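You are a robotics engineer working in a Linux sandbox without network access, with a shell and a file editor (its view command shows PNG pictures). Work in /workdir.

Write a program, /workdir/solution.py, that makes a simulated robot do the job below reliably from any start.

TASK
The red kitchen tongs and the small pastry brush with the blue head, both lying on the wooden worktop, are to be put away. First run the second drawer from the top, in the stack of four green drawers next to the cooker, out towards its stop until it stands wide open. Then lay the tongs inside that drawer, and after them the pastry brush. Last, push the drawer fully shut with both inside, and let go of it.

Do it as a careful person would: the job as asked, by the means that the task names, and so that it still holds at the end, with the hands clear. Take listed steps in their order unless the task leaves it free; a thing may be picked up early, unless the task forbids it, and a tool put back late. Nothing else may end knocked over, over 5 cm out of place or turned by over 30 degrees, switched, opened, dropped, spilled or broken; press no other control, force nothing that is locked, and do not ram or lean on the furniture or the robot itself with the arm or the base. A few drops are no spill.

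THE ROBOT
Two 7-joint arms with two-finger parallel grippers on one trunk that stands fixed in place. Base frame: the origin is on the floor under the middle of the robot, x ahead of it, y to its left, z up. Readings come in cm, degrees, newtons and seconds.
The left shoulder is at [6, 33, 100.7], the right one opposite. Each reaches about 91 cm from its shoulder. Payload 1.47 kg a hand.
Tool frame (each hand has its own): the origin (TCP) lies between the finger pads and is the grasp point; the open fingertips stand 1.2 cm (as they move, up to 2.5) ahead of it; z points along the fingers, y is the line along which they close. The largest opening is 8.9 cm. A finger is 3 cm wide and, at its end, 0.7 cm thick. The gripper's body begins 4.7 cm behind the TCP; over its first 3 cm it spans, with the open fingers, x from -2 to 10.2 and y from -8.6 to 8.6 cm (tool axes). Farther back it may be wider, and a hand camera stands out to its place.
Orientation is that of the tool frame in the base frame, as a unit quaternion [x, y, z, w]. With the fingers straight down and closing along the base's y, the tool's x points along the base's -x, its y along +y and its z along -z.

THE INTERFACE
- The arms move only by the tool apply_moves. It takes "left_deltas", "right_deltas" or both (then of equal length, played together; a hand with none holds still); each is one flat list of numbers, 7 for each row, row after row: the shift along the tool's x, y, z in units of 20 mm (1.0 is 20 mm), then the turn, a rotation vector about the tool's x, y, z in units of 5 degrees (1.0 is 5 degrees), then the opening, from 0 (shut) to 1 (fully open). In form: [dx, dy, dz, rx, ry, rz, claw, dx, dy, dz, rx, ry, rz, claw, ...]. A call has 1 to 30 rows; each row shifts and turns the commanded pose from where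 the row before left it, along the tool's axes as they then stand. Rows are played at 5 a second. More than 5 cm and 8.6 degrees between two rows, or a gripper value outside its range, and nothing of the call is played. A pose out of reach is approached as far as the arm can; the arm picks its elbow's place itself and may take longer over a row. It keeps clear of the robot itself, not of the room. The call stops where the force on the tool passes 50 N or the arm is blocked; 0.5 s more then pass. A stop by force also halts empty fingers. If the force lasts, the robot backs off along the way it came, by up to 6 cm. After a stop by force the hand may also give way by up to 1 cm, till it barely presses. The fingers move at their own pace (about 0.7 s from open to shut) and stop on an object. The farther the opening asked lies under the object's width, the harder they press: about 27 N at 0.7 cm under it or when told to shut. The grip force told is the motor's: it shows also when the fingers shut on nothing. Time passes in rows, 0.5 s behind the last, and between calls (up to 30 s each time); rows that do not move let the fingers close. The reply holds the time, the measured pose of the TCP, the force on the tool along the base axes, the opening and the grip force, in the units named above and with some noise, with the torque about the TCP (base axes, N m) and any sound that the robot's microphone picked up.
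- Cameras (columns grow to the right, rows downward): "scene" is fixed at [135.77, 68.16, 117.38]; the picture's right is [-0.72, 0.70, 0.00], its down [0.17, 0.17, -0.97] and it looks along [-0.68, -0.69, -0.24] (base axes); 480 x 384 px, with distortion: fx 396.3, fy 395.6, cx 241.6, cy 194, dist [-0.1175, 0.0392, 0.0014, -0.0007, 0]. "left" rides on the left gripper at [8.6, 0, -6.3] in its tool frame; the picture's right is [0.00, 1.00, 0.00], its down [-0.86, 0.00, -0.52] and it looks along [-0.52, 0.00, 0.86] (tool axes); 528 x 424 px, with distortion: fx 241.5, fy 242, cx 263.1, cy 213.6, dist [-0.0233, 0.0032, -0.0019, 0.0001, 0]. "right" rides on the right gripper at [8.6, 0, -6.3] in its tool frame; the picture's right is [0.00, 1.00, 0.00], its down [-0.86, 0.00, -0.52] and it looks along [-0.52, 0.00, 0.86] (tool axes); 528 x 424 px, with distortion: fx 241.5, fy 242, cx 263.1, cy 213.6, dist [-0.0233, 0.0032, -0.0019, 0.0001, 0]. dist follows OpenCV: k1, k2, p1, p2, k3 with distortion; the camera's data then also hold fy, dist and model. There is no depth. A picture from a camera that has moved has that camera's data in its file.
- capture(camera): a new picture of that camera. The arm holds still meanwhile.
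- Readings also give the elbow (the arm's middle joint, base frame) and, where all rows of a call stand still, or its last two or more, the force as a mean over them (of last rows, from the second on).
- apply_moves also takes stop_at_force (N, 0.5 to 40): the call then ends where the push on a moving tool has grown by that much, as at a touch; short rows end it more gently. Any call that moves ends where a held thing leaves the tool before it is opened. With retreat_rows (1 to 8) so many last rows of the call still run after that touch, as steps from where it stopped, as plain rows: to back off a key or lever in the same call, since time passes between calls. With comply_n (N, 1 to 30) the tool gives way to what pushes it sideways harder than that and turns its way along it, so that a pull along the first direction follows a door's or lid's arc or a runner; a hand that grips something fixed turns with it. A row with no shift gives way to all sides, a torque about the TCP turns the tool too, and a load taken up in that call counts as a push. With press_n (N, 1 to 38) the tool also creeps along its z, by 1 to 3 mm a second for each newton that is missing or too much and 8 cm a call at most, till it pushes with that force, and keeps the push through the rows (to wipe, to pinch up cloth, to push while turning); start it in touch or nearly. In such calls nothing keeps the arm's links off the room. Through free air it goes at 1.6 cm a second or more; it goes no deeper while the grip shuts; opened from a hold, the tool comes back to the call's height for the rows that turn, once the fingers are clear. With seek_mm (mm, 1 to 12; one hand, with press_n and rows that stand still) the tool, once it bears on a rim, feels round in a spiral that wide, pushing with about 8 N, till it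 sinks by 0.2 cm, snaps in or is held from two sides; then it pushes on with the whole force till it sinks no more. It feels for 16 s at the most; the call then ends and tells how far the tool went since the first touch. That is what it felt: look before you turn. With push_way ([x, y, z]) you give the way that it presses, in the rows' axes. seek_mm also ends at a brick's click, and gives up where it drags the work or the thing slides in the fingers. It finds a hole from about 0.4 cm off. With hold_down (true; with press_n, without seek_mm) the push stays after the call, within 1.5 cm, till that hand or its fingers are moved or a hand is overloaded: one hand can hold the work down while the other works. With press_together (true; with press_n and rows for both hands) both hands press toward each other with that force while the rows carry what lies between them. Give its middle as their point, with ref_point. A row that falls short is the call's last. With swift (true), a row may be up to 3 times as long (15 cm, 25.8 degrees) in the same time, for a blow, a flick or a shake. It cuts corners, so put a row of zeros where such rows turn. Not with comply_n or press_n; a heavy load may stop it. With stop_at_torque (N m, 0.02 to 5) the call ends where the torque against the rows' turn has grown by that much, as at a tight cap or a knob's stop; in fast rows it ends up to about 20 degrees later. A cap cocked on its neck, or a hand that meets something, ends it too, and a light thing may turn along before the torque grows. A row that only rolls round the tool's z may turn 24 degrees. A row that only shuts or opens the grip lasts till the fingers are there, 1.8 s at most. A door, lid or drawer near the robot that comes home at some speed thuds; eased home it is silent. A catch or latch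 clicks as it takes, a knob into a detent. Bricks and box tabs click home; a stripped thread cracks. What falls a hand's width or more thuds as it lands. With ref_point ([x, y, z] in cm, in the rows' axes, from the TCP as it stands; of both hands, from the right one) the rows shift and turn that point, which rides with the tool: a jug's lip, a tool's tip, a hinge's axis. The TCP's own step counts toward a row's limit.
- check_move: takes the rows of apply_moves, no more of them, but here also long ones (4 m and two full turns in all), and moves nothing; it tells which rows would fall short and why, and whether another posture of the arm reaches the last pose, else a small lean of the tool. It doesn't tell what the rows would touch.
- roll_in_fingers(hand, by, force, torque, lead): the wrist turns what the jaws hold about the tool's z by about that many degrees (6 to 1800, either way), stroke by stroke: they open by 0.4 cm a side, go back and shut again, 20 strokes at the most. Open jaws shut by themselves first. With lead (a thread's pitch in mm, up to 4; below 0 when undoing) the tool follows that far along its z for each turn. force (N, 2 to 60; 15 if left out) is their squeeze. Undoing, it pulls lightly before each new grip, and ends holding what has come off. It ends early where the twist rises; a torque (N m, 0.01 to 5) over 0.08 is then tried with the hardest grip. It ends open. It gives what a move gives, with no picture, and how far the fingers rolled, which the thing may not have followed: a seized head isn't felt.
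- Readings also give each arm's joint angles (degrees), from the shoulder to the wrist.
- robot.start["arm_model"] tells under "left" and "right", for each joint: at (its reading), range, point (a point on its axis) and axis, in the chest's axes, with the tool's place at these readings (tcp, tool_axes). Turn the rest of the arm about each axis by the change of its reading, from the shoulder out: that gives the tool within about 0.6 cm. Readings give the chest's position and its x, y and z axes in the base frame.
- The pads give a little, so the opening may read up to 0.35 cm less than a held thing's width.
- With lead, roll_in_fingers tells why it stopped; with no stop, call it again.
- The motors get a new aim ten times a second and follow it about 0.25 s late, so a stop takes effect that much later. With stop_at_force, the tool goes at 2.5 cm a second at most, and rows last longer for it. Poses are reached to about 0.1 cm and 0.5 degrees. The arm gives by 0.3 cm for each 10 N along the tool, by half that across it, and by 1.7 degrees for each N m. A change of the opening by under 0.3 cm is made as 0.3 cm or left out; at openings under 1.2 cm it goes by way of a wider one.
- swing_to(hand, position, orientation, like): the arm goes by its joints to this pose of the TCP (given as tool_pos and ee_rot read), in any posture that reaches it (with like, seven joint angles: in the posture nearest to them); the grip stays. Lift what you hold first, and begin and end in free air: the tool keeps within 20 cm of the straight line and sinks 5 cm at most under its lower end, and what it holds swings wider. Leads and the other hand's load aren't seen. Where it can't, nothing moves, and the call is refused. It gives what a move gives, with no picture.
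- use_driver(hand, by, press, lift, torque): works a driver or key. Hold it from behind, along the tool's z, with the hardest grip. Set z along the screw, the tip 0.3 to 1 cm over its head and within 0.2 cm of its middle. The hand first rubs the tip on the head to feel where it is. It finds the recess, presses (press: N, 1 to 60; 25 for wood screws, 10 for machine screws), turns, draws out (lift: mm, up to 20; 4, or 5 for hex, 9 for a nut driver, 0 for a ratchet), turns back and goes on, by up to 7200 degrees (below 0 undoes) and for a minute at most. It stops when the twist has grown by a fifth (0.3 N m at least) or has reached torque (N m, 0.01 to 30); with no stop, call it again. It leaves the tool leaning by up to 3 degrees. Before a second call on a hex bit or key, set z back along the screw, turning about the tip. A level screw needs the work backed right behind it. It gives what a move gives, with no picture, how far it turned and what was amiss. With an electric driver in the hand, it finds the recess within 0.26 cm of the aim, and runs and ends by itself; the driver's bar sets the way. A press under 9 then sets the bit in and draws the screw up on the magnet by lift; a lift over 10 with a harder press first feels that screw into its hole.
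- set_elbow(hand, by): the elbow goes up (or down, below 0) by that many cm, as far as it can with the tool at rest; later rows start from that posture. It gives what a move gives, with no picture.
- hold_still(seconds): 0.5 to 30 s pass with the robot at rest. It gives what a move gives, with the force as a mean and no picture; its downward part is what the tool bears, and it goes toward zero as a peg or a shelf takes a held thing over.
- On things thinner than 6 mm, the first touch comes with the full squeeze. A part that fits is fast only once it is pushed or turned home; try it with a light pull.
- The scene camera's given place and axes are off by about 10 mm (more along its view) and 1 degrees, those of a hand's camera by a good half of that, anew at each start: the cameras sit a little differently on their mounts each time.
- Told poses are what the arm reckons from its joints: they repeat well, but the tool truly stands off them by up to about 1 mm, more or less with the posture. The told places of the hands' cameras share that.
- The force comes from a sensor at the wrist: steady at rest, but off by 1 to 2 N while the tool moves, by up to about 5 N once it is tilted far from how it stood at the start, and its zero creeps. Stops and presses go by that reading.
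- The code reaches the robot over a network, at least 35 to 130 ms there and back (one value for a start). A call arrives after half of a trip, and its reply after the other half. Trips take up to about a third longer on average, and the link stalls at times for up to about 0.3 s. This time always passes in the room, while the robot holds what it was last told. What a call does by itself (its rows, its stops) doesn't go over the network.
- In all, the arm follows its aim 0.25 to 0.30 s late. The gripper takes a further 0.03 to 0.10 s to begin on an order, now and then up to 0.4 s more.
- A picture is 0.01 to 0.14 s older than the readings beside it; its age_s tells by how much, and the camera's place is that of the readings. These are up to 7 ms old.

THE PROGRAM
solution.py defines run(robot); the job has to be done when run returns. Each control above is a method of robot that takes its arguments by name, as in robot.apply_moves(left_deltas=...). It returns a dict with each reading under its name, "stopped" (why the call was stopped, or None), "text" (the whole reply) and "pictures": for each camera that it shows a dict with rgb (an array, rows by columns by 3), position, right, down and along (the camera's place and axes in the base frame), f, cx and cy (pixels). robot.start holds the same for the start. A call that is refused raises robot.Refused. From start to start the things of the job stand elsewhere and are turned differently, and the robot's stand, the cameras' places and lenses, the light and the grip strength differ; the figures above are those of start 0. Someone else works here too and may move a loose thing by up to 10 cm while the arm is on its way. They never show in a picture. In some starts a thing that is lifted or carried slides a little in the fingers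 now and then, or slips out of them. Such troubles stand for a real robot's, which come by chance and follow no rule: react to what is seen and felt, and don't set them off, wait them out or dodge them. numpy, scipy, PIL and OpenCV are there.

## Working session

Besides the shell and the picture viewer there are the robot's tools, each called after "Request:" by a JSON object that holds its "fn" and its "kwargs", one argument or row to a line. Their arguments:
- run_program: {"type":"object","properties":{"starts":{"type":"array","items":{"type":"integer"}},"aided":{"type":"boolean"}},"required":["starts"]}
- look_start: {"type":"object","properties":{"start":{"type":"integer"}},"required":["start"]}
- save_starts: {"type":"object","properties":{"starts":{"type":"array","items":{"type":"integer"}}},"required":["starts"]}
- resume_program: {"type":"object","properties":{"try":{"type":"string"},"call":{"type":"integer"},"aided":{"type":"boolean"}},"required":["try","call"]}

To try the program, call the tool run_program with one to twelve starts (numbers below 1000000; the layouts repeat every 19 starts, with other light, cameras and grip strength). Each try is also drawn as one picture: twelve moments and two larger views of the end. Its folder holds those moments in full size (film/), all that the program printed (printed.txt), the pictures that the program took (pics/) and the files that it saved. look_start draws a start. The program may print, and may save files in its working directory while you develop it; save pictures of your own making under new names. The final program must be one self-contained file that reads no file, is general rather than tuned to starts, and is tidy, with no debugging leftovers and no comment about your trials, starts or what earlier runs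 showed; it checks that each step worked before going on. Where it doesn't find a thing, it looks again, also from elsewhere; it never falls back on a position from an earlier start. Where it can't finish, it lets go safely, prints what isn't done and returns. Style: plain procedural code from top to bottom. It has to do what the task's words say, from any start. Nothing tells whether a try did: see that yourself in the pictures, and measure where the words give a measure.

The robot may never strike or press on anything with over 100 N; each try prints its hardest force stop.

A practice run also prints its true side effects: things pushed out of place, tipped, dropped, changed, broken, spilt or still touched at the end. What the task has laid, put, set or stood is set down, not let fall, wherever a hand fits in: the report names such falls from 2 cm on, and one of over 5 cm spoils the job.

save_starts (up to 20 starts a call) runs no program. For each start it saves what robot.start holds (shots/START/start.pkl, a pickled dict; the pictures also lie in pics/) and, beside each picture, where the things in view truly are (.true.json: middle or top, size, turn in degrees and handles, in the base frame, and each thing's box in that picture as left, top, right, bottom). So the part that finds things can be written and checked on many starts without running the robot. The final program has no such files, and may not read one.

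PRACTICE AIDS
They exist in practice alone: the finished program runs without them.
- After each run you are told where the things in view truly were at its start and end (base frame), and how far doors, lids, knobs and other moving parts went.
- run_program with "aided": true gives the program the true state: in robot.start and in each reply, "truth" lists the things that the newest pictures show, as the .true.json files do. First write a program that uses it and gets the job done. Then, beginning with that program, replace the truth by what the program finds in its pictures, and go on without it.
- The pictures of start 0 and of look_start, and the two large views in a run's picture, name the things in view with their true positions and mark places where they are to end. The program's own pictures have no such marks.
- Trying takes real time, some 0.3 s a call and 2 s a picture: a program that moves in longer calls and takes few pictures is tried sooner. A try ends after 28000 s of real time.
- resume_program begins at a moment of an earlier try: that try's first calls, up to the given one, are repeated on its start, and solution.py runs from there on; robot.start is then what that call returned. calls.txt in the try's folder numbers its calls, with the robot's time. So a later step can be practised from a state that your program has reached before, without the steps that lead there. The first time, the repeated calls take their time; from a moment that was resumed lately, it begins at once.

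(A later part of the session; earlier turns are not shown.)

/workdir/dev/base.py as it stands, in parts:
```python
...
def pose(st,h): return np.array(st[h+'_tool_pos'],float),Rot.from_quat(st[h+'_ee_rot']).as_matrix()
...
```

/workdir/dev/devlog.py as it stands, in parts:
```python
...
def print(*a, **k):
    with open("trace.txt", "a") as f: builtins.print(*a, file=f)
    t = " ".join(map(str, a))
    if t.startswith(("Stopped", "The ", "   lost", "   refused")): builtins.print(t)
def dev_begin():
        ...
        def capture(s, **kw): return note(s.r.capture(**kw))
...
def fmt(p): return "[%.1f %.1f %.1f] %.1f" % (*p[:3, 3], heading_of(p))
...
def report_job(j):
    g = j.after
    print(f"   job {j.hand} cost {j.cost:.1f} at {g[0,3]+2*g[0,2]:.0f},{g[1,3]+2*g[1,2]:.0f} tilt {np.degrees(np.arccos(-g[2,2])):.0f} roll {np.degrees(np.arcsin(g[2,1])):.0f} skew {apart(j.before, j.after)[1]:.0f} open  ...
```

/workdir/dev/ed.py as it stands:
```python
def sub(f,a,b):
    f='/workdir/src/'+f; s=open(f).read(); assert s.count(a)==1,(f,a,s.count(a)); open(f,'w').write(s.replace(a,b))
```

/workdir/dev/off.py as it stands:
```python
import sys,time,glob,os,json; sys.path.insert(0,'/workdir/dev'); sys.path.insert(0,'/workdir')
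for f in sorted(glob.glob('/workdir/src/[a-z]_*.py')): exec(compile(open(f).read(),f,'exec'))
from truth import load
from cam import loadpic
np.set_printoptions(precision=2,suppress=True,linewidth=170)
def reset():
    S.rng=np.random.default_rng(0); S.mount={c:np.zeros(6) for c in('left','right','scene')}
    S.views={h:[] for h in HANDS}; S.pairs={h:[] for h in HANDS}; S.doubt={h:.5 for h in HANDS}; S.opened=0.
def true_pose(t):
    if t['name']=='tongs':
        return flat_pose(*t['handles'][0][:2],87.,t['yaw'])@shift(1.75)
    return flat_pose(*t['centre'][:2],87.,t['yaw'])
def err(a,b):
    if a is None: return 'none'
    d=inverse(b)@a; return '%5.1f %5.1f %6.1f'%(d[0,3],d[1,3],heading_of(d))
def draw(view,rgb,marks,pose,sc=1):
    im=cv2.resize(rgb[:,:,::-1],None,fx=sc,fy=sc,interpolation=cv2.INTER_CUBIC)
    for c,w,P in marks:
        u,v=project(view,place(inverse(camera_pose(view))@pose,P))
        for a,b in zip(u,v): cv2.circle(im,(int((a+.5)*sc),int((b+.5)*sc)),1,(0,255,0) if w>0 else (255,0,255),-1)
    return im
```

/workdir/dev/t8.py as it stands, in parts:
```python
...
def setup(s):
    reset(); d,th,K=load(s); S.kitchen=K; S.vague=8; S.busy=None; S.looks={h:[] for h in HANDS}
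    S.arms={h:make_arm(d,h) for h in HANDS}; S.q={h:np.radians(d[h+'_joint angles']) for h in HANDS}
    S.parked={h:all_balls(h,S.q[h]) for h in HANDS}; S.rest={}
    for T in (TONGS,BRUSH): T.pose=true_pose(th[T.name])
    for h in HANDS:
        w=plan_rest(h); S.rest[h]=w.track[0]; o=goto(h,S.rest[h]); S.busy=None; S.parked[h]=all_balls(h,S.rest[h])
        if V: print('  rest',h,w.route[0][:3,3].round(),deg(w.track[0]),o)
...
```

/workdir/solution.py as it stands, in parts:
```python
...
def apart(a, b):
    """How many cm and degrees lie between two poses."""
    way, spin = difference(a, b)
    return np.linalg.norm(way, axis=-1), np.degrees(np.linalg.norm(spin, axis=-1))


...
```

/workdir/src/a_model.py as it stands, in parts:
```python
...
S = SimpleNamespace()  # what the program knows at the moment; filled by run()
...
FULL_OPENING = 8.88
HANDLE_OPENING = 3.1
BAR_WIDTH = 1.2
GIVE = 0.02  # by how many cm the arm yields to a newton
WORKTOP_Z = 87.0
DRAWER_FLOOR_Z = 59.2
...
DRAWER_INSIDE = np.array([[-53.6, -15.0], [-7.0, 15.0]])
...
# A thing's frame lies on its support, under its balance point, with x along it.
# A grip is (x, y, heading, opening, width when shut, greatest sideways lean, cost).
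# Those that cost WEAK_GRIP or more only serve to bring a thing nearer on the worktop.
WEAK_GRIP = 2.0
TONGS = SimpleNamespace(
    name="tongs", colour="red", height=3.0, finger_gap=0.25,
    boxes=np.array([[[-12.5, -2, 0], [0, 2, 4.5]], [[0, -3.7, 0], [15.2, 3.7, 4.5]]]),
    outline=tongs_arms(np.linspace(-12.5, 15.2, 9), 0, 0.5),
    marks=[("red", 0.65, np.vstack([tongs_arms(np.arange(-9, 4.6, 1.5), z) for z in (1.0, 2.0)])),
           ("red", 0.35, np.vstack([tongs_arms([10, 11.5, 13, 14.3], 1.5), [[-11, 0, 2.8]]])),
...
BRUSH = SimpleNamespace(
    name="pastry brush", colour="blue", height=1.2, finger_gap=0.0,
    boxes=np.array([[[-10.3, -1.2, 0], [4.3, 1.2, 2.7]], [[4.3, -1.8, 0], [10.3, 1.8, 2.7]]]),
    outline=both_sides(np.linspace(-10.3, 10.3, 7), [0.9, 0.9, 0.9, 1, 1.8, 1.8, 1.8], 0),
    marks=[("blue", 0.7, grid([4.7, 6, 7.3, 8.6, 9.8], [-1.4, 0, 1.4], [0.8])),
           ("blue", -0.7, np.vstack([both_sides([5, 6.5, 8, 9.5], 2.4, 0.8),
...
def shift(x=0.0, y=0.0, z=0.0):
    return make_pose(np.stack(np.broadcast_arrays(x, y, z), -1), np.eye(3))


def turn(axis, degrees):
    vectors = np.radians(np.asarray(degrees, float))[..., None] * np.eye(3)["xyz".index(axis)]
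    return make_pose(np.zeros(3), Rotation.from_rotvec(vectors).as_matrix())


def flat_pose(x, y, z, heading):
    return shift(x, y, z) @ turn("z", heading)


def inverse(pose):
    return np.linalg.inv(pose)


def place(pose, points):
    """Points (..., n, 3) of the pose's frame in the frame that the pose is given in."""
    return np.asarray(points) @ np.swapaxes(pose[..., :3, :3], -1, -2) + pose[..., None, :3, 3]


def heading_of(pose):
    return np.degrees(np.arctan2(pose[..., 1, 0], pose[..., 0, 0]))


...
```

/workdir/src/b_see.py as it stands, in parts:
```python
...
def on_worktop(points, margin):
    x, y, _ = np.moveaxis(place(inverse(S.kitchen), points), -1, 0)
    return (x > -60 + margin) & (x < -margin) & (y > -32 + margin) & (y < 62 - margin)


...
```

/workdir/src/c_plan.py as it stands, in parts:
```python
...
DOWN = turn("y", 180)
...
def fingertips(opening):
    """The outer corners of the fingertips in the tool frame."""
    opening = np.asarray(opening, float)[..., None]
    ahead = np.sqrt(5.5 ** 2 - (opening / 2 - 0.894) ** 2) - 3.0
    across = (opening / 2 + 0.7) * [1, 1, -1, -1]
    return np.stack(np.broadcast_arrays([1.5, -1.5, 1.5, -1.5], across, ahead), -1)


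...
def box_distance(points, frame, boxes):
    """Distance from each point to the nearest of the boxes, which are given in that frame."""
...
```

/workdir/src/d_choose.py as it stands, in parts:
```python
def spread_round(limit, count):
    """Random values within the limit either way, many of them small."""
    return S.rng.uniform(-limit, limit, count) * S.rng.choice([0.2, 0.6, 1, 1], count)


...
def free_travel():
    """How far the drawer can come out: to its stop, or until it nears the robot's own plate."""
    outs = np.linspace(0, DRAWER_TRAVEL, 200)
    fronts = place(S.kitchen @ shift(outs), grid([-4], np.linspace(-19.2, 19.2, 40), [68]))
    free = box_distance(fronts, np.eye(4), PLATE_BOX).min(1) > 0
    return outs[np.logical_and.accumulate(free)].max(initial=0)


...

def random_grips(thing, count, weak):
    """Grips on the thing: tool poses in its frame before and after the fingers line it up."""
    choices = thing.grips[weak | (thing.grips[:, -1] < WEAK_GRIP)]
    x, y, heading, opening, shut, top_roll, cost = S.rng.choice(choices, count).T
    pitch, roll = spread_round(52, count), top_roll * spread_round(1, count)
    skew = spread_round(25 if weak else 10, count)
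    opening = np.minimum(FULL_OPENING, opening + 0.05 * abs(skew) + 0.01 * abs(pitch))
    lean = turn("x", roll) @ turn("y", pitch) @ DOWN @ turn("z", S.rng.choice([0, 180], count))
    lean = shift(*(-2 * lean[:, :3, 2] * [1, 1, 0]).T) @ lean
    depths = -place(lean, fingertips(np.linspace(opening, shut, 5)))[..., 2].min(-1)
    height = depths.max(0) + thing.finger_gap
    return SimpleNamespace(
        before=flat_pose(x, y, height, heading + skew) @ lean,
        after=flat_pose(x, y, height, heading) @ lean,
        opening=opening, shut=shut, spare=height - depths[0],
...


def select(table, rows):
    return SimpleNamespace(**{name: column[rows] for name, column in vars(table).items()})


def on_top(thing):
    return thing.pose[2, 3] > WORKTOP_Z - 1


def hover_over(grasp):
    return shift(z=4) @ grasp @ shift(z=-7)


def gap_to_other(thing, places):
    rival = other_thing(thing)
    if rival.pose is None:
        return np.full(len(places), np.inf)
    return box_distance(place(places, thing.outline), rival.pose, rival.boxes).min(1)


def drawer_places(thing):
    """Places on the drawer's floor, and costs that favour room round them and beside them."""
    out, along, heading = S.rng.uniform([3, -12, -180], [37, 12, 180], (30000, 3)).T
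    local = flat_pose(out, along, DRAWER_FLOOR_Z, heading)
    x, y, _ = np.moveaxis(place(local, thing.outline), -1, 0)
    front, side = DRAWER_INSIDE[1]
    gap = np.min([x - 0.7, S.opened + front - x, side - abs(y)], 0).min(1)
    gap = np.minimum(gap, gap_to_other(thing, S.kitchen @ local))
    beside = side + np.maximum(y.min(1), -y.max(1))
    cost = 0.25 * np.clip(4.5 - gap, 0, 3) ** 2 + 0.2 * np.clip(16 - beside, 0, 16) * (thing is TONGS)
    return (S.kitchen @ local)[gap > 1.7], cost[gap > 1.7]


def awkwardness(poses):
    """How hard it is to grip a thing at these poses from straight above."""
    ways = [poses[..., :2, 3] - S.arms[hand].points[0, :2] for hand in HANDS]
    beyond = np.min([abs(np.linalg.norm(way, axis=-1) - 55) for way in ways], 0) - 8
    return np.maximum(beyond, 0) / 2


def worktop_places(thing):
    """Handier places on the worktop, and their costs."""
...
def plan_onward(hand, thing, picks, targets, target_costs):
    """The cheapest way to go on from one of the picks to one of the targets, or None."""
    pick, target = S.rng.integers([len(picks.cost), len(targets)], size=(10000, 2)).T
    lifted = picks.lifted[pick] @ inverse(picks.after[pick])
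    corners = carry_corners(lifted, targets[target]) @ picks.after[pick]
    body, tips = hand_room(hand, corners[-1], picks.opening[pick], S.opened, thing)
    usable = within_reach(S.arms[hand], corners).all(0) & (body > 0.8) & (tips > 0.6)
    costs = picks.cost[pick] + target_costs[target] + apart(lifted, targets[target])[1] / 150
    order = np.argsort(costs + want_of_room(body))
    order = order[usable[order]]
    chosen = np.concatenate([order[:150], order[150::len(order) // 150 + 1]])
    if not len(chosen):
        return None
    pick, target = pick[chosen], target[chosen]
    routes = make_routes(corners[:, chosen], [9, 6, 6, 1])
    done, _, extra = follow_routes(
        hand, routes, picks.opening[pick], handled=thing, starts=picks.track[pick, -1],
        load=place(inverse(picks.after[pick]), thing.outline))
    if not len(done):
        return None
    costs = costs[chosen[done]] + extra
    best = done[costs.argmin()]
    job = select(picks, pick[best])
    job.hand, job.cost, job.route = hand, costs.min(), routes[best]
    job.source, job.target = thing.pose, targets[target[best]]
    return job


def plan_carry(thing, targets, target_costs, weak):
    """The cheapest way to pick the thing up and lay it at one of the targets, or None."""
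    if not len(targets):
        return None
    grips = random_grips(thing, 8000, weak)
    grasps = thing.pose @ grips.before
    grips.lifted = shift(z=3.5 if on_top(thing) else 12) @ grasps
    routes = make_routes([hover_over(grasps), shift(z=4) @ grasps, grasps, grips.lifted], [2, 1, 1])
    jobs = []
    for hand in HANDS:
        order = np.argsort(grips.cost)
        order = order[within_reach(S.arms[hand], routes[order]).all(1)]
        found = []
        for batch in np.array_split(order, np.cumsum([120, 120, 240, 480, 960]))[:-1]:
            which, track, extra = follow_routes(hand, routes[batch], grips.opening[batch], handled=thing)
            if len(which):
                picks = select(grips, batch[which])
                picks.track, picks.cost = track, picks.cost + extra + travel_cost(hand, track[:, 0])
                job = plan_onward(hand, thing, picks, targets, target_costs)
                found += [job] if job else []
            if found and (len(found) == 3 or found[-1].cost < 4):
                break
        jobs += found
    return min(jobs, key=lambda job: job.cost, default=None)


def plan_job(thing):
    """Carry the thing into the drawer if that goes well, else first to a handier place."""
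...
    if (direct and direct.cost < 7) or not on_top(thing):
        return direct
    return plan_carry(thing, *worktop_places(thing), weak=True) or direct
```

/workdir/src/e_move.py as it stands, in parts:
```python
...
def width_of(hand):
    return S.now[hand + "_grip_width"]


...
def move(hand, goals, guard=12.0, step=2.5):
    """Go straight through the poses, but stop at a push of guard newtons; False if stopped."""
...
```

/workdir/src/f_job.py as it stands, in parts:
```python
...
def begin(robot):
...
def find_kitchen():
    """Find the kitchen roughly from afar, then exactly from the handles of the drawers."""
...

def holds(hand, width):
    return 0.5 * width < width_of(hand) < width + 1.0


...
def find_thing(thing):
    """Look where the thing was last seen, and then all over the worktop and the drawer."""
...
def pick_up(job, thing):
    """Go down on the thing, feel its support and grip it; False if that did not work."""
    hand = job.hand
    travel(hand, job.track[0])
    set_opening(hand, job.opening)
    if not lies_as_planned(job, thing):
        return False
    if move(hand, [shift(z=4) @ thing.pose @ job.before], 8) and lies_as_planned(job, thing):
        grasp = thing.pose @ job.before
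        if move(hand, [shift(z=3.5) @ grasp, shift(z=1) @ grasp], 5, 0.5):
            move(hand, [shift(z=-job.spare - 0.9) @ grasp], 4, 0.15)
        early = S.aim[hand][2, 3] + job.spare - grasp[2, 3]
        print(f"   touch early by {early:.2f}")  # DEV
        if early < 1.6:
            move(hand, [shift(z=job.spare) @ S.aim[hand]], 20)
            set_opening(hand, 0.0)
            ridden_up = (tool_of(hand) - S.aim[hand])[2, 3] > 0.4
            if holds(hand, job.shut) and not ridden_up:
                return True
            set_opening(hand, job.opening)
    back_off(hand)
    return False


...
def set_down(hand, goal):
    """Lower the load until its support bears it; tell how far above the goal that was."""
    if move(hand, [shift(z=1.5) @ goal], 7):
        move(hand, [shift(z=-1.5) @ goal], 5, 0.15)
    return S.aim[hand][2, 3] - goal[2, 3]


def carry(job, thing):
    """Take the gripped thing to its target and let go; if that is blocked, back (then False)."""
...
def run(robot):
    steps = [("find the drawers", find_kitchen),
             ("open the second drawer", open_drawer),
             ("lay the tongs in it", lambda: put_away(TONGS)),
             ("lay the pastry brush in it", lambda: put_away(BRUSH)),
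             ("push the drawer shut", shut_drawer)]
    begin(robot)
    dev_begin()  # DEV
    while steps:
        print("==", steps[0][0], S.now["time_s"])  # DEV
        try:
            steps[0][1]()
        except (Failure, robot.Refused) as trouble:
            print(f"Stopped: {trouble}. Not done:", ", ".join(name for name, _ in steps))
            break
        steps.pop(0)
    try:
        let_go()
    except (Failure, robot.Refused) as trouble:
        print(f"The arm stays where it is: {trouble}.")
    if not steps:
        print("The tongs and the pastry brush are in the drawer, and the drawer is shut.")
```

View /workdir/v.jpg

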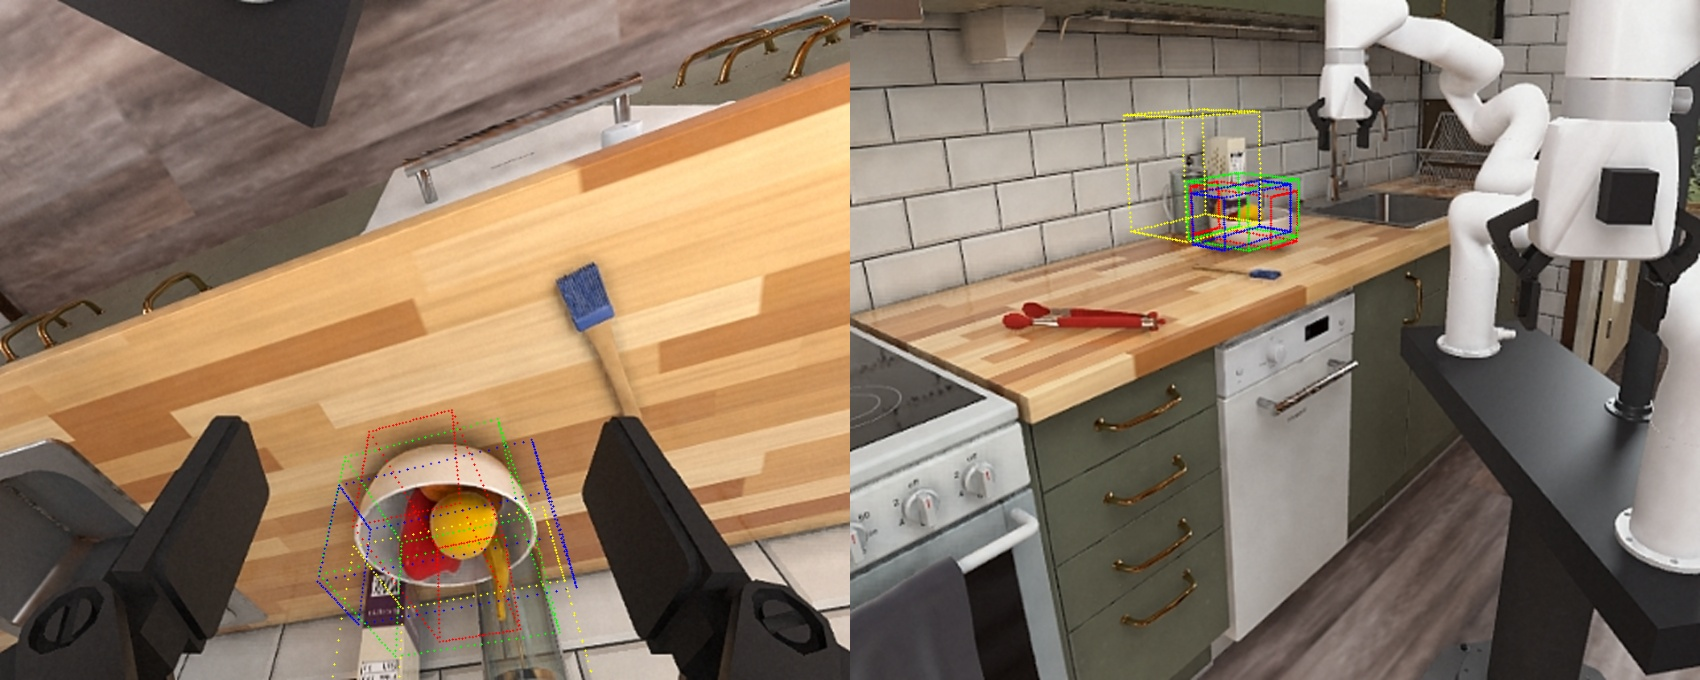

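```bash
cd /workdir && python - <<'E'
exec(open('/workdir/dev/ed.py').read())
s=open('src/d_choose.py').read()
a=s.index("def random_grips("); b=s.index("def on_top(")
s=s[:a]+'''def select(table, rows):
    return SimpleNamespace(**{name: column[rows] for name, column in vars(table).items()})


def random_grips(thing, count, weak):
    """Grips on the thing: tool poses in its frame before and after the fingers line it up."""
    choices = thing.grips[weak | (thing.grips[:, -1] < WEAK_GRIP)]
    x, y, heading, width, shut, top_roll, cost = S.rng.choice(choices, count).T
    pitch, roll = spread_round(62 if weak else 52, count), top_roll * spread_round(1, count)
    skew = spread_round(50 if weak else 10, count)
    slanted = (width + 3 * np.sin(np.radians(abs(skew)))) / np.cos(np.radians(skew))
    opening = np.minimum(FULL_OPENING, slanted + 3 + 0.01 * abs(pitch))
    lean = turn("x", roll) @ turn("y", pitch) @ DOWN @ turn("z", S.rng.choice([0, 180], count))
    lean = shift(*(-2 * lean[:, :3, 2] * [1, 1, 0]).T) @ lean
    depths = -place(lean, fingertips(np.linspace(opening, shut, 5)))[..., 2].min(-1)
    height = depths.max(0) + thing.finger_gap
    grips = SimpleNamespace(
        before=flat_pose(x, y, height, heading + skew) @ lean,
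        after=flat_pose(x, y, height, heading) @ lean,
        opening=opening, shut=shut, slanted=shut + slanted - width, spare=height - depths[0],
        cost=cost + (pitch / 32) ** 2 + 2.5 * (roll / top_roll) ** 2 + 0.3 * (skew / 8) ** 2)
    return select(grips, opening > slanted + 2)


'''+s[b:]
s=s.replace("random_grips(thing, 8000, weak)","random_grips(thing, 40000 if weak else 8000, weak)")
open('src/d_choose.py','w').write(s)
s=open('src/a_model.py').read()
s=s.replace("(x, y, heading, opening, width when shut, greatest","(x, y, heading, width, width when gripped, greatest")
import re
def fix(m):
    v=m.group(1).split(', '); v[3]='%.1f'%(float(v[3])-3); return '['+', '.join(v)+']'
s=re.sub(r'\[((?:-?[\d.]+, ){6}[\d.]+)\]',fix,s)
s=s.replace("[0, 0, 0, 4.2","[0, 0, 0, 4.2").replace("2.55, 7, 1.4","2.55, 7, 1.2").replace("-2.55, -7, 1.4","-2.55, -7, 1.2")
open('src/a_model.py','w').write(s)
E
grep -A5 "grips=np" src/a_model.py; grep -n "ys = np.array" src/a_model.py; time (seq 0 18 | OMP_NUM_THREADS=1 OPENBLAS_NUM_THREADS=1 xargs -P2 -n1 python dev/t13.py 0 | sort -n)
```

```text
    grips=np.array([
        [0, 0, 0, 4.2, 1.2, 22, 0], [-2, 0, 0, 4.0, 1.2, 22, 0.8], [2, 0, 0, 4.6, 1.2, 22, 0.8],
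        [-5, 0, 0, 3.4, 1.3, 22, 2], [-8, 0, 0, 2.8, 1.4, 22, 2.5], [4, 0, 0, 5.0, 1.2, 22, 2],
        [7, 2.55, 7, 1.2, 0.5, 22, 3.5], [7, -2.55, -7, 1.2, 0.5, 22, 3.5],
        [12, 3.15, 7, 1.8, 0.5, 22, 4], [12, -3.15, -7, 1.8, 0.5, 22, 4]]))
BRUSH = SimpleNamespace(
--
    grips=np.array([
        [6, 0, 0, 3.6, 3.6, 8, 0], [5.2, 0, 0, 3.6, 3.6, 8, 0.3], [8, 0, 0, 3.6, 3.6, 8, 0.6],
        [1.5, 0, 0, 2.6, 2.3, 2, 2.5], [-3, 0, 0, 2.0, 1.7, 2, 3], [-7.5, 0, 0, 2.0, 1.7, 2, 3.5]]))


# ---------------------------------------------------------------- poses
97:    ys = np.array([0.7, 2.1, 3.5, 4.9, 6.2, 7.3, 7.7, 7.8])
 0 || W9 D1 D2 || D3 D7 || W7 D1 D3 || W8 D1 D2 || D3 D2
 1 || W10 D1 D2 || W12 D0 D2 || D2 D1 || W12 D1 D2 || D1 D2
 2 || D3 W6 D1 || D5 D2 || D2 D2 || D2 D2 || D3 D4
 3 || D2 D1 || D1 D1 || D2 D2 || D3 D2 || D1 D1
 4 || D3 D5 || D3 D4 || D2 D4 || D1 D4 || D1 D4
 5 || D2 D2 || D1 D1 || D2 D2 || D1 D2 || D2 D3
 6 || D2 D2 || D7 D2 || D5 D2 || W7 D1 D2 || D6 D2
 7 || D1 D5 || D1 W6 D7 || D1 D5 || D1 D6 || D1 W8 D9
 8 || D1 D1 || D1 D3 || D2 D1 || D1 D1 || D1 D2
 9 || D2 D2 || D3 D2 || D4 D2 || D2 D2 || D2 D2
10 || D2 D2 || D1 D2 || D1 D2 || W11 D1 D2 || D1 D2
11 || D3 D5 || D2 D4 || D1 W6 D2 || D2 NONE(p -15,27,-124 d93) || D1 NONE(p -20,25,-123 d94)
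12 || D2 D2 || D1 D3 || D2 D5 || D1 D3 || D1 W7 D2
13 || D2 D2 || D1 D2 || D3 D2 || D2 D2 || D2 D2
14 || D5 D3 || D4 D2 || D2 D2 || W8 D1 D2 || W10 D1 D5
15 || D5 W12 NONE(p -50,21,127 d63) || W4 D4 W6 D5 || D7 W3 D5 || W4 D4 W4 D5 || D5 W8 D5
16 || D1 D1 || D2 D3 || D2 D2 || D1 D2 || D2 D1
17 || D4 D2 || W7 D1 D2 || W11 D1 D2 || D3 D3 || D1 D2
18 || D1 D2 || D1 D2 || D3 D2 || D1 D2 || D1 D2
real	2m43.163s
user	5m2.746s
sys	0m17.609s
```

```bash
cd /workdir && cat > dev/t15.py <<'E'
exec(open('/workdir/dev/t8.py').read().split("V=1")[0]); V=0
s=int(sys.argv[1]); setup(s); S.vague=0; S.opened=free_travel(); b0=BRUSH.pose; t0=TONGS.pose
for rep in range(int(sys.argv[2])):
    BRUSH.pose=b0; TONGS.pose=t0@turn('z',S.rng.uniform(-30,30))
    while on_top(TONGS): j=plan_job(TONGS); TONGS.pose=j.target
    k=inverse(S.kitchen)@j.target; out=f'tongs {j.cost:.1f} {k[:2,3].round()} {heading_of(k):.0f}:'
    for r in range(3):
        BRUSH.pose=S.kitchen@flat_pose(-28,18,87,S.rng.uniform(-180,180)) if s==15 else b0@turn('z',S.rng.uniform(-30,30))
        t,c=drawer_places(BRUSH); j=plan_carry(BRUSH,t,c,False); k0=inverse(S.kitchen)@BRUSH.pose
        out+=f' | h{heading_of(k0):.0f} n{len(t)} '
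        if j: k=inverse(S.kitchen)@j.target; out+=f'{j.hand[0]}{j.cost:.1f} {k[:2,3].round()} {heading_of(k):.0f}'
        else: out+='NONE'
    print(out,flush=True)
E
python dev/t15.py 15 8
```

```text
tongs 4.6 [18. -2.] 135: | h-80 n0 NONE | h158 n2 r5.2 [23.  3.] 120 | h-46 n0 NONE
tongs 4.8 [18. -2.] 137: | h-176 n1 NONE | h59 n1 r4.2 [13. -7.] 154 | h-22 n3 r4.7 [13. -8.] 153
tongs 4.8 [18. -2.] 136: | h-157 n0 NONE | h64 n0 NONE | h154 n1 NONE
tongs 4.7 [18.  0.] 143: | h54 n34 r3.6 [14. -8.] 164 | h28 n35 r3.6 [15. -9.] 163 | h-90 n30 r4.5 [12. -5.] -38
tongs 4.6 [18. -3.] 138: | h-86 n4 r5.2 [19.  7.] -33 | h103 n7 r5.7 [19.  9.] -19 | h-166 n2 r8.9 [20.  6.] -35
tongs 4.7 [18. -3.] 140: | h40 n2 r4.8 [20.  7.] -31 | h63 n1 r5.7 [18.  8.] -28 | h-166 n1 NONE
tongs 4.9 [18. -0.] 146: | h-175 n49 r4.9 [14. -8.] 161 | h161 n46 r3.0 [15. -8.] 165 | h-73 n41 r3.9 [12. -5.] -38
tongs 4.7 [18. -1.] 140: | h-139 n6 NONE | h-132 n5 NONE | h-139 n10 r4.5 [10. -5.] -47
```

```bash
cd /workdir && python - <<'E'
exec(open('/workdir/dev/ed.py').read())
s=open('src/d_choose.py').read()
a=s.index("def drawer_places("); b=s.index("def awkwardness(")
s=s[:a]+'''def floor_places(thing, most):
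    """At most so many places on the open part of the drawer's floor, and their gaps to its walls."""
    out, along, heading = S.rng.uniform([3, -12, -180], [S.opened - 9, 12, 180], (60000, 3)).T
    local = flat_pose(out, along, DRAWER_FLOOR_Z, heading)
    x, y, _ = np.moveaxis(place(local, thing.outline), -1, 0)
    front, side = DRAWER_INSIDE[1]
    gaps = np.min([x - 0.7, S.opened + front - x, side - abs(y)], 0).min(1)
    kept = np.flatnonzero(gaps > 1.6)[:most]
    return S.kitchen @ local[kept], gaps[kept]


def drawer_places(thing, raised=0.0):
    """Places in the drawer, and costs that favour room round them and room left for the brush."""
    places, gaps = floor_places(thing, 800 if thing is TONGS else 8000)
    places = shift(z=raised) @ places
    gaps = np.minimum(gaps, gap_to_other(thing, places) + 0.7 + raised)
    places, costs = places[gaps > 1.6], 0.25 * np.clip(4.5 - gaps[gaps > 1.6], 0, 3) ** 2
    if thing is TONGS and len(places):
        outlines = place(floor_places(BRUSH, 600)[0], BRUSH.outline)
        free = np.array([(box_distance(outlines, pose, TONGS.boxes).min(1) > 2).mean() for pose in places])
        costs += np.log((free.max() + 0.002) / (free + 0.002))
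    return places, costs


'''+s[b:]
a=s.index("def plan_job(")
s=s[:a]+'''def plan_job(thing):
    """Carry the thing into the drawer if that goes well, else first to a handier place.

    Only where the drawer's floor has no room left does it go on top of the other thing.
    """
    direct = plan_carry(thing, *drawer_places(thing), weak=False)
    if direct and direct.cost < 7:
        return direct
    nearer = on_top(thing) and plan_carry(thing, *worktop_places(thing), weak=True)
    return nearer or direct or plan_carry(thing, *drawer_places(thing, raised=3.8), weak=False)
'''
open('src/d_choose.py','w').write(s)
sub('a_model.py',"""    boxes=np.array([[[-12.5, -2, 0], [0, 2, 4.5]], [[0, -3.7, 0], [15.2, 3.7, 4.5]]]),
""","""    boxes=np.array([[[-12.5, -1.5, 0], [-5, 1.5, 4.5]], [[-5, -2.4, 0], [3, 2.4, 4.5]],
                    [[3, -3.7, 0], [15.2, 3.7, 4.5]]]),
""")
sub('f_job.py',"move(hand, [shift(z=-1.5) @ goal], 5, 0.15)","move(hand, [shift(z=-4.5) @ goal], 5, 0.15)")
E
sed -i 's/j=plan_carry(BRUSH,t,c,False);/j=plan_carry(BRUSH,t,c,False); j2=j or plan_job(BRUSH);/; s/else: out+=.NONE./else: out+="NONE>"+(f"{j2.cost:.1f} z{j2.target[2,3]:.0f}" if j2 else "NONE")/' dev/t15.py; time python dev/t15.py 15 8
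```

```text
tongs 4.3 [18.  1.] 147: | h89 n457 r2.6 [17. -8.] 165 | h-81 n402 r3.0 [12. -4.] -42 | h-142 n428 r2.7 [18. -8.] 163
tongs 4.5 [18. -2.] -150: | h95 n536 r2.7 [16.  8.] -166 | h-39 n540 r3.8 [13.  4.] 37 | h169 n514 r3.3 [18.  7.] -167
tongs 4.2 [18.  2.] 153: | h162 n620 r2.1 [15. -8.] 170 | h-165 n656 r2.5 [17. -8.] 162 | h56 n600 r2.4 [15. -7.] 172
tongs 4.2 [18. -5.] 150: | h59 n577 r2.7 [16.  7.] -13 | h-107 n551 r2.8 [17.  6.] -19 | h-114 n575 r3.0 [17.  7.] -20
tongs 4.6 [17. -2.] 129: | h37 n132 r4.4 [24.  2.] 111 | h101 n141 r4.0 [25.  1.] 109 | h-101 n155 r5.5 [20.  5.] -48
tongs 5.0 [18.  1.] 149: | h16 n397 r3.0 [15. -8.] 166 | h90 n354 r2.4 [16. -8.] 169 | h87 n362 r2.4 [15. -8.] 169
tongs 4.6 [14. -2.] 122: | h-26 n449 r3.4 [24. -1.] 104 | h-77 n482 r3.8 [23.  1.] 101 | h-79 n470 r3.9 [24.  1.] 99
tongs 4.3 [18. -3.] -154: | h40 n715 r2.8 [15.  7.] -172 | h-6 n664 r3.1 [14.  5.] 31 | h-174 n652 r3.1 [18.  8.] -168
real	0m42.423s
user	0m39.878s
sys	0m2.699s
```

```bash
cd /workdir && python - <<'E'
exec(open('/workdir/dev/ed.py').read())
sub('d_choose.py',"""    costs = picks.cost[pick] + target_costs[target] + apart""","""    if targets[0, 2, 3] == WORKTOP_Z:  # it has to stay up there even if the fingers don't line it up
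        usable &= on_worktop((corners[-1] @ inverse(picks.before[pick]))[:, :3, 3], 4)
    costs = picks.cost[pick] + target_costs[target] + apart""")
sub('d_choose.py',"opening=opening, shut=shut, slanted=shut + slanted - width, spare=height - depths[0],","opening=opening, spare=height - depths[0],\n        widths=np.column_stack([0.5 * shut, shut + slanted - width + 1]),")
sub('f_job.py','''def holds(hand, width):
    return 0.5 * width < width_of(hand) < width + 1.0
''','''def holds(hand, widths):
    return widths[0] < width_of(hand) < widths[1]
''')
s=open('src/f_job.py').read().replace("job.shut","job.widths").replace("BAR_WIDTH","BAR_WIDTHS"); open('src/f_job.py','w').write(s)
sub('a_model.py',"BAR_WIDTH = 1.2","BAR_WIDTHS = (0.6, 2.2)  # the fingers' opening on the handle lies between these")
E
grep -n "WORKTOP_Z" src/d_choose.py | head; time (seq 0 18 | OMP_NUM_THREADS=1 OPENBLAS_NUM_THREADS=1 xargs -P2 -n1 python dev/t13.py 1 | sort -n)
```

```text
83:    return thing.pose[2, 3] > WORKTOP_Z - 1
131:    local = flat_pose(out, along, WORKTOP_Z, heading)
158:    if targets[0, 2, 3] == WORKTOP_Z:  # it has to stay up there even if the fingers don't line it up
 0 || W9 D2 D3 || W7 D2 D4 || D4 D2 || D6 D2 || W8 D2 D2
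 1 || W8 D2 D2 || D4 D2 || D2 D2 || D2 D1 || D5 D1
 2 || D5 D3 || D4 D3 || D3 W6 D2 || D3 D4 || D4 D4
 3 || D3 D2 || D3 D1 || D2 D2 || D6 D1 || D3 D2
 4 || D2 D4 || D4 D5 || D2 D4 || D2 D4 || D3 D4
 5 || D2 D2 || D4 D2 || D3 D2 || D2 D2 || D2 D2
 6 || W8 D2 D2 || W8 D2 D2 || D3 D1 || D3 D2 || D5 D2
 7 || D2 D4 || D2 W4 D7 || D2 D6 || D2 D5 || D2 W5 D5
 8 || D2 D2 || D2 D2 || D3 D2 || D2 D1 || D1 D1
 9 || D2 D2 || D4 D2 || D2 D2 || D2 D2 || D3 D2
10 || D4 D1 || W13 D2 D1 || D7 D1 || D2 D2 || D2 D2
11 || D3 W7 D1 || D3 W12 D2 || D4 D3 || D2 NONE(p -22,28,-115 d97) || D4 D5
12 || D3 D3 || D2 D2 || D3 D2 || D3 D2 || D3 D2
13 || D6 D2 || D3 D2 || D4 D2 || D3 D2 || D4 D2
14 || D5 D2 || D3 D2 || W8 D2 D3 || D5 D4 || D3 D2
15 || D5 W21 D3 || D4 W5 D2 || D3 D4 || D7 W3 D4 || D5 W13 D3
16 || D3 D2 || D2 D1 || D5 D1 || D2 D3 || D3 D1
17 || D5 D2 || D2 D2 || D3 D2 || W16 D3 D2 || D3 D3
18 || D5 D2 || D2 D2 || D2 D2 || D4 D2 || D2 D2
real	2m49.779s
user	5m13.615s
sys	0m18.446s
```

```bash
cd /workdir && python - <<'E'
exec(open('/workdir/dev/ed.py').read())
sub('d_choose.py',"def on_top(thing):\n    return thing.pose[2, 3] > WORKTOP_Z - 1","def on_top(pose):\n    return pose[2, 3] > WORKTOP_Z - 1")
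sub('d_choose.py',"if targets[0, 2, 3] == WORKTOP_Z:","if on_top(targets[0]):")
for f in('d_choose.py','f_job.py'):
    s=open('src/'+f).read().replace("on_top(thing)","on_top(thing.pose)"); open('src/'+f,'w').write(s)
E
sed -i 's/on_top(TONGS)/on_top(TONGS.pose)/' dev/t15.py
cat > dev/exp2.py <<'E'

real_run, real_grips, real_places = run, random_grips, drawer_places
def run(robot):
    global random_grips, drawer_places, awkwardness
    begin(robot); dev_begin(); S.robot.capture(camera="scene")
    v = (inverse(S.K) @ shift(*S.true["pastry brush"]["centre"]))[:2, 3]
    if abs(v - [-19, 26]).max() < 2 or abs(v - [-12, 32]).max() < 2 or abs(v - [-18, 34]).max() < 2:
        def drawer_places(thing, raised=0.0):
            if thing is TONGS: return real_places(thing)
            p, c = real_places(thing, 3.8)
            part = (-5, 0, 6)[int(abs(v[0])) % 3]
            ok = box_distance(place(p, [[part, 0, -3]]), TONGS.pose, TONGS.boxes)[:, 0] == 0
            ok &= abs(np.sin(np.radians(heading_of(p) - heading_of(TONGS.pose)))) > 0.6
            return p[ok], c[ok] * 0
        return real_run(robot)
    find_kitchen()
    def random_grips(thing, count, weak):
        g = real_grips(thing, count * 3, True)
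        sk = apart(g.before, g.after)[1]; tilt = np.degrees(np.arccos(-g.after[:, 2, 2])); x = g.after[:, 0, 3] + 2 * g.after[:, 0, 2]
        return select(g, (sk > S.want[1]) & (tilt > S.want[2]) & (abs(x - S.want[0]) < 0.8))
    awkwardness = lambda poses: np.where(poses.ndim == 2, 5.0, np.zeros(poses.shape[:-2]))
    for thing, wants in ((BRUSH, [(-7.5, 40, 52), (-3, 44, 30), (1.5, 35, 55), (8, 25, 55)]), (TONGS, [(12, 40, 50), (7, 35, 55), (-8, 30, 52), (-5, 25, 45)])):
        for S.want in wants:
            find_thing(thing)
            job = plan_carry(thing, *worktop_places(thing), weak=True)
            if job is None: builtins.print("none", S.want); continue
            report_job(job)
            ok = pick_up(job, thing); w = width_of(job.hand)
            done = ok and carry(job, thing)
            S.robot.capture(camera=job.hand); t = S.true[thing.name]
            p = flat_pose(*t["handles"][0][:2], 87, t["yaw"]) @ shift(1.75) if thing is TONGS else flat_pose(*t["centre"][:2], 87, t["yaw"])
            builtins.print(S.want, ok, done, w, job.widths.round(1), fmt(inverse(job.target) @ p), t["tilt"])
E
cat src/[a-z]_*.py dev/devlog.py dev/exp2.py > solution.py
```

```text
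(no output)
```

Request:
{"fn": "run_program", "kwargs": {
  "starts": [8,12,18,9,3],
  "aided": true
}}

```text
start 8: the program ran to its end; ended at 330 s after 174 calls; force stops 1, the hardest at 50 N; side effects: none; picture: runs/014_start8/film.png
truly, at the start (base frame, cm): second left kitchen unit drawer middle [85.4, -25.3, 61.0], slid to 0.0 (shut 0.0, open 45.5); tongs middle [69.5, -19.5, 88.3], turned -85.0 degrees; pastry brush middle [56.2, -34.0, 87.6], turned -32.0 degrees; dishwasher program dial middle [45.4, -33.1, 75.1], turned to 0.0 degrees (shut 0.0, open 240.0); dishwasher power button middle [53.1, -26.6, 74.5], slid to -0.0 (shut 0.0, open 0.2)
truly, at the end (base frame, cm): second left kitchen unit drawer middle [85.4, -25.3, 61.0], slid to 0.0 (shut 0.0, open 45.5); tongs middle [71.8, -29.4, 88.5], turned -89.0 degrees; pastry brush middle [57.3, -44.9, 87.6], turned -77.0 degrees; top left kitchen unit drawer middle [85.4, -25.3, 74.5], slid to 0.0 (shut 0.0, open 45.5); dishwasher program dial middle [45.4, -33.1, 75.1], turned to 0.0 degrees (shut 0.0, open 240.0)
truly, parts that move: second left kitchen unit drawer slides from 0 (shut) to 455 (open) mm: 0 at the start, 0 to 0 on the way, 0 at the end; dishwasher program dial turns from 0 (shut) to 240 (open) degrees: 0 at the start, 0 to 0 on the way, 0 at the end; dishwasher power button slides from 0 (shut) to 2 (open) mm: -0 at the start, -0 to -0 on the way, -0 at the end; dishwasher start button slides from 0 (shut) to 2 (open) mm: -0 at the start, -0 to -0 on the way, -0 at the end; cooker front right knob turns from 180 (shut) to 0 (open) degrees: 180 at the start, 180 to 180 on the way, 180 at the end; cooker back right knob turns from 180 (shut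) to 0 (open) degrees: 180 at the start, 180 to 180 on the way, 180 at the end; top left kitchen unit drawer slides from 0 (shut) to 455 (open) mm: 0 at the start, 0 to 0 on the way, 0 at the end; coffee press plunger slides from 0 (shut) to 125 (open) mm: 125 at the start, 125 to 125 on the way, 125 at the end
(-7.5, 40, 52) True True 1.8 [0.8 5.9] [0.7 0.5 0.0] 3.3 0
   lost it
(-3, 44, 30) True True 2.05 [0.8 6.4] [-7.0 5.5 0.0] -1.7 0
(1.5, 35, 55) True True 2.16 [1.2 6.2] [0.5 0.0 0.0] -11.7 0
(8, 25, 55) True True 3.92 [1.8 6.6] [-0.3 -1.2 0.0] 9.3 0
(12, 40, 50) True True 0.53 [0.2 4.7] [0.7 -0.4 0.0] 1.5 0
(7, 35, 55) False False 7.19 [0.2 3.9] [-5.0 -1.1 0.0] -10.7 0
(-8, 30, 52) False False 8.89 [0.7 4.8] [1.1 4.5 0.0] -11.1 0
(-5, 25, 45) False False 8.76 [0.6 4.1] [0.3 0.1 0.0] -7.1 0

start 12: the program ran to its end; ended at 362 s after 188 calls; force stops 1, the hardest at 50 N; side effects: none; picture: runs/014_start12/film.png
truly, at the start (base frame, cm): second left kitchen unit drawer middle [85.4, -25.3, 61.0], slid to 0.0 (shut 0.0, open 45.5); tongs middle [71.8, -17.7, 88.2], turned -80.0 degrees; pastry brush middle [75.0, -52.2, 87.6], turned -53.0 degrees; dishwasher program dial middle [45.4, -33.1, 75.1], turned to 0.0 degrees (shut 0.0, open 240.0); dishwasher power button middle [53.1, -26.6, 74.5], slid to -0.0 (shut 0.0, open 0.2)
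truly, at the end (base frame, cm): second left kitchen unit drawer middle [85.4, -25.3, 61.0], slid to 0.0 (shut 0.0, open 45.5); tongs middle [79.2, -18.3, 88.5], turned -11.0 degrees; pastry brush middle [70.8, -52.4, 87.6], turned -85.0 degrees; top left kitchen unit drawer middle [85.4, -25.3, 74.5], slid to 0.0 (shut 0.0, open 45.5); dishwasher program dial middle [45.4, -33.1, 75.1], turned to 0.0 degrees (shut 0.0, open 240.0); cooker front right knob middle [89.6, 13.2, 78.7], turned to 180.0 degrees (shut 180.0, open 0.0)
truly, parts that move: second left kitchen unit drawer slides from 0 (shut) to 455 (open) mm: 0 at the start, 0 to 0 on the way, 0 at the end; dishwasher program dial turns from 0 (shut) to 240 (open) degrees: 0 at the start, 0 to 0 on the way, 0 at the end; dishwasher power button slides from 0 (shut) to 2 (open) mm: -0 at the start, -0 to -0 on the way, -0 at the end; dishwasher start button slides from 0 (shut) to 2 (open) mm: -0 at the start, -0 to -0 on the way, -0 at the end; cooker front right knob turns from 180 (shut) to 0 (open) degrees: 180 at the start, 180 to 180 on the way, 180 at the end; top left kitchen unit drawer slides from 0 (shut) to 455 (open) mm: 0 at the start, 0 to 0 on the way, 0 at the end; cooker back right knob turns from 180 (shut) to 0 (open) degrees: 180 at the start, 180 to 180 on the way, 180 at the end; coffee press plunger slides from 0 (shut) to 125 (open) mm: 125 at the start, 125 to 125 on the way, 125 at the end
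(-7.5, 40, 52) True True 1.84 [0.8 5.9] [0.6 -1.1 0.0] -6.7 0
(-3, 44, 30) False False 8.87 [0.8 6.4] [-0.3 -1.3 0.0] -12.0 0
(1.5, 35, 55) True True 2.24 [1.2 6.2] [0.5 0.1 0.0] -13.2 0
(8, 25, 55) True True 3.93 [1.8 6.4] [0.2 1.0 0.0] -8.4 0
(12, 40, 50) True True 0.48 [0.2 4.6] [0.1 -0.4 0.0] 1.8 0
(7, 35, 55) True True 0.44 [0.2 4. ] [0.0 0.3 0.0] 1.0 0
(-8, 30, 52) True True 1.63 [0.7 4.6] [1.6 -0.8 0.0] -4.9 0
(-5, 25, 45) False False 8.84 [0.6 4.2] [2.2 7.1 0.0] 26.0 0

start 18: the program ran to its end; ended at 275 s after 112 calls; force stops 0; side effects: none; picture: runs/014_start18/film.png
truly, at the start (base frame, cm): second left kitchen unit drawer middle [88.9, -28.8, 61.0], slid to 0.0 (shut 0.0, open 45.5); tongs middle [83.8, -27.5, 88.5], turned -13.0 degrees; pastry brush middle [66.9, -43.3, 87.6], turned -47.0 degrees; dishwasher program dial middle [48.9, -36.6, 75.1], turned to 0.0 degrees (shut 0.0, open 240.0)
truly, at the end (base frame, cm): second left kitchen unit drawer middle [88.9, -28.8, 61.0], slid to -0.0 (shut 0.0, open 45.5); dishwasher start button middle [31.9, -54.9, 74.5], slid to -0.0 (shut 0.0, open 0.2); lemon middle [49.9, -75.9, 94.7], turned 169.0 degrees; clementine middle [47.1, -75.2, 89.8], turned 135.0 degrees; dishwasher program dial middle [48.9, -36.6, 75.1], turned to 0.0 degrees (shut 0.0, open 240.0); clementine middle [52.8, -76.2, 89.7], turned 136.0 degrees; fruit bowl middle [49.5, -79.2, 90.9], turned 135.0 degrees
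truly, parts that move: second left kitchen unit drawer slides from 0 (shut) to 455 (open) mm: 0 at the start, 0 to 455 on the way, -0 at the end; dishwasher program dial turns from 0 (shut) to 240 (open) degrees: 0 at the start, 0 to 0 on the way, 0 at the end; dishwasher start button slides from 0 (shut) to 2 (open) mm: -0 at the start, -0 to -0 on the way, -0 at the end; dishwasher power button slides from 0 (shut) to 2 (open) mm: -0 at the start, -0 to -0 on the way, -0 at the end; cooker front right knob turns from 180 (shut) to 0 (open) degrees: 180 at the start, 180 to 180 on the way, 180 at the end; cooker back right knob turns from 180 (shut) to 0 (open) degrees: 180 at the start, 180 to 180 on the way, 180 at the end; top left kitchen unit drawer slides from 0 (shut) to 455 (open) mm: 0 at the start, 0 to 0 on the way, 0 at the end; third left kitchen unit drawer slides from 0 (shut) to 455 (open) mm: 0 at the start, 0 to 0 on the way, 0 at the end
The tongs and the pastry brush are in the drawer, and the drawer is shut.

start 9: the program ran to its end; ended at 336 s after 145 calls; force stops 0; side effects: none; picture: runs/014_start9/film.png
truly, at the start (base frame, cm): second left kitchen unit drawer middle [85.4, -25.3, 61.0], slid to 0.0 (shut 0.0, open 45.5); tongs middle [82.1, -11.9, 88.5], turned -7.0 degrees; pastry brush middle [54.8, -39.4, 87.6], turned 14.0 degrees; dishwasher program dial middle [45.4, -33.1, 75.1], turned to 0.0 degrees (shut 0.0, open 240.0); dishwasher power button middle [53.1, -26.6, 74.5], slid to -0.0 (shut 0.0, open 0.2)
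truly, at the end (base frame, cm): second left kitchen unit drawer middle [85.4, -25.3, 61.0], slid to 0.0 (shut 0.0, open 45.5); lemon middle [46.3, -72.4, 94.7], turned 169.0 degrees; clementine middle [43.6, -71.7, 89.8], turned 135.0 degrees; clementine middle [49.2, -72.7, 89.7], turned 136.0 degrees; fruit bowl middle [46.0, -75.7, 90.9], turned 135.0 degrees; pepper middle [46.2, -79.5, 91.2], turned 164.0 degrees; banana middle [53.0, -76.9, 94.2], turned 175.0 degrees; dishwasher program dial middle [45.4, -33.1, 75.1], turned to 0.0 degrees (shut 0.0, open 240.0)
truly, parts that move: second left kitchen unit drawer slides from 0 (shut) to 455 (open) mm: 0 at the start, 0 to 455 on the way, 0 at the end; dishwasher program dial turns from 0 (shut) to 240 (open) degrees: 0 at the start, 0 to 0 on the way, 0 at the end; dishwasher power button slides from 0 (shut) to 2 (open) mm: -0 at the start, -0 to -0 on the way, -0 at the end; dishwasher start button slides from 0 (shut) to 2 (open) mm: -0 at the start, -0 to -0 on the way, -0 at the end; cooker front right knob turns from 180 (shut) to 0 (open) degrees: 180 at the start, 180 to 180 on the way, 180 at the end; top left kitchen unit drawer slides from 0 (shut) to 455 (open) mm: 0 at the start, 0 to 0 on the way, 0 at the end; cooker back right knob turns from 180 (shut) to 0 (open) degrees: 180 at the start, 180 to 180 on the way, 180 at the end; third left kitchen unit drawer slides from 0 (shut) to 455 (open) mm: 0 at the start, 0 to 0 on the way, 0 at the end
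The tongs and the pastry brush are in the drawer, and the drawer is shut.

start 3: the program ran to its end; ended at 318 s after 136 calls; force stops 0; side effects: none; picture: runs/014_start3/film.png
truly, at the start (base frame, cm): second left kitchen unit drawer middle [85.4, -25.3, 61.0], slid to 0.0 (shut 0.0, open 45.5); tongs middle [79.0, -41.7, 88.5], turned 137.0 degrees; pastry brush middle [57.5, -45.0, 87.6], turned 140.0 degrees; dishwasher program dial middle [45.4, -33.1, 75.1], turned to 0.0 degrees (shut 0.0, open 240.0); dishwasher power button middle [53.1, -26.6, 74.5], slid to -0.0 (shut 0.0, open 0.2); dishwasher start button middle [28.3, -51.4, 74.5], slid to -0.0 (shut 0.0, open 0.2)
truly, at the end (base frame, cm): second left kitchen unit drawer middle [85.4, -25.3, 61.0], slid to 0.0 (shut 0.0, open 45.5); lemon middle [46.3, -72.4, 94.7], turned 169.0 degrees; clementine middle [43.6, -71.7, 89.8], turned 135.0 degrees; clementine middle [49.2, -72.7, 89.7], turned 136.0 degrees; fruit bowl middle [46.0, -75.7, 90.9], turned 135.0 degrees; pepper middle [46.2, -79.5, 91.2], turned 164.0 degrees; banana middle [53.0, -76.9, 94.2], turned 175.0 degrees; dishwasher program dial middle [45.4, -33.1, 75.1], turned to 0.0 degrees (shut 0.0, open 240.0)
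truly, parts that move: second left kitchen unit drawer slides from 0 (shut) to 455 (open) mm: 0 at the start, 0 to 455 on the way, 0 at the end; dishwasher program dial turns from 0 (shut) to 240 (open) degrees: 0 at the start, 0 to 0 on the way, 0 at the end; dishwasher power button slides from 0 (shut) to 2 (open) mm: -0 at the start, -0 to -0 on the way, -0 at the end; dishwasher start button slides from 0 (shut) to 2 (open) mm: -0 at the start, -0 to -0 on the way, -0 at the end; cooker front right knob turns from 180 (shut) to 0 (open) degrees: 180 at the start, 180 to 180 on the way, 180 at the end; cooker back right knob turns from 180 (shut) to 0 (open) degrees: 180 at the start, 180 to 180 on the way, 180 at the end; oven temperature knob turns from 0 (shut) to 260 (open) degrees: -0 at the start, -0 to -0 on the way, -0 at the end; top left kitchen unit drawer slides from 0 (shut) to 455 (open) mm: 0 at the start, 0 to 0 on the way, 0 at the end
The tongs and the pastry brush are in the drawer, and the drawer is shut.
```

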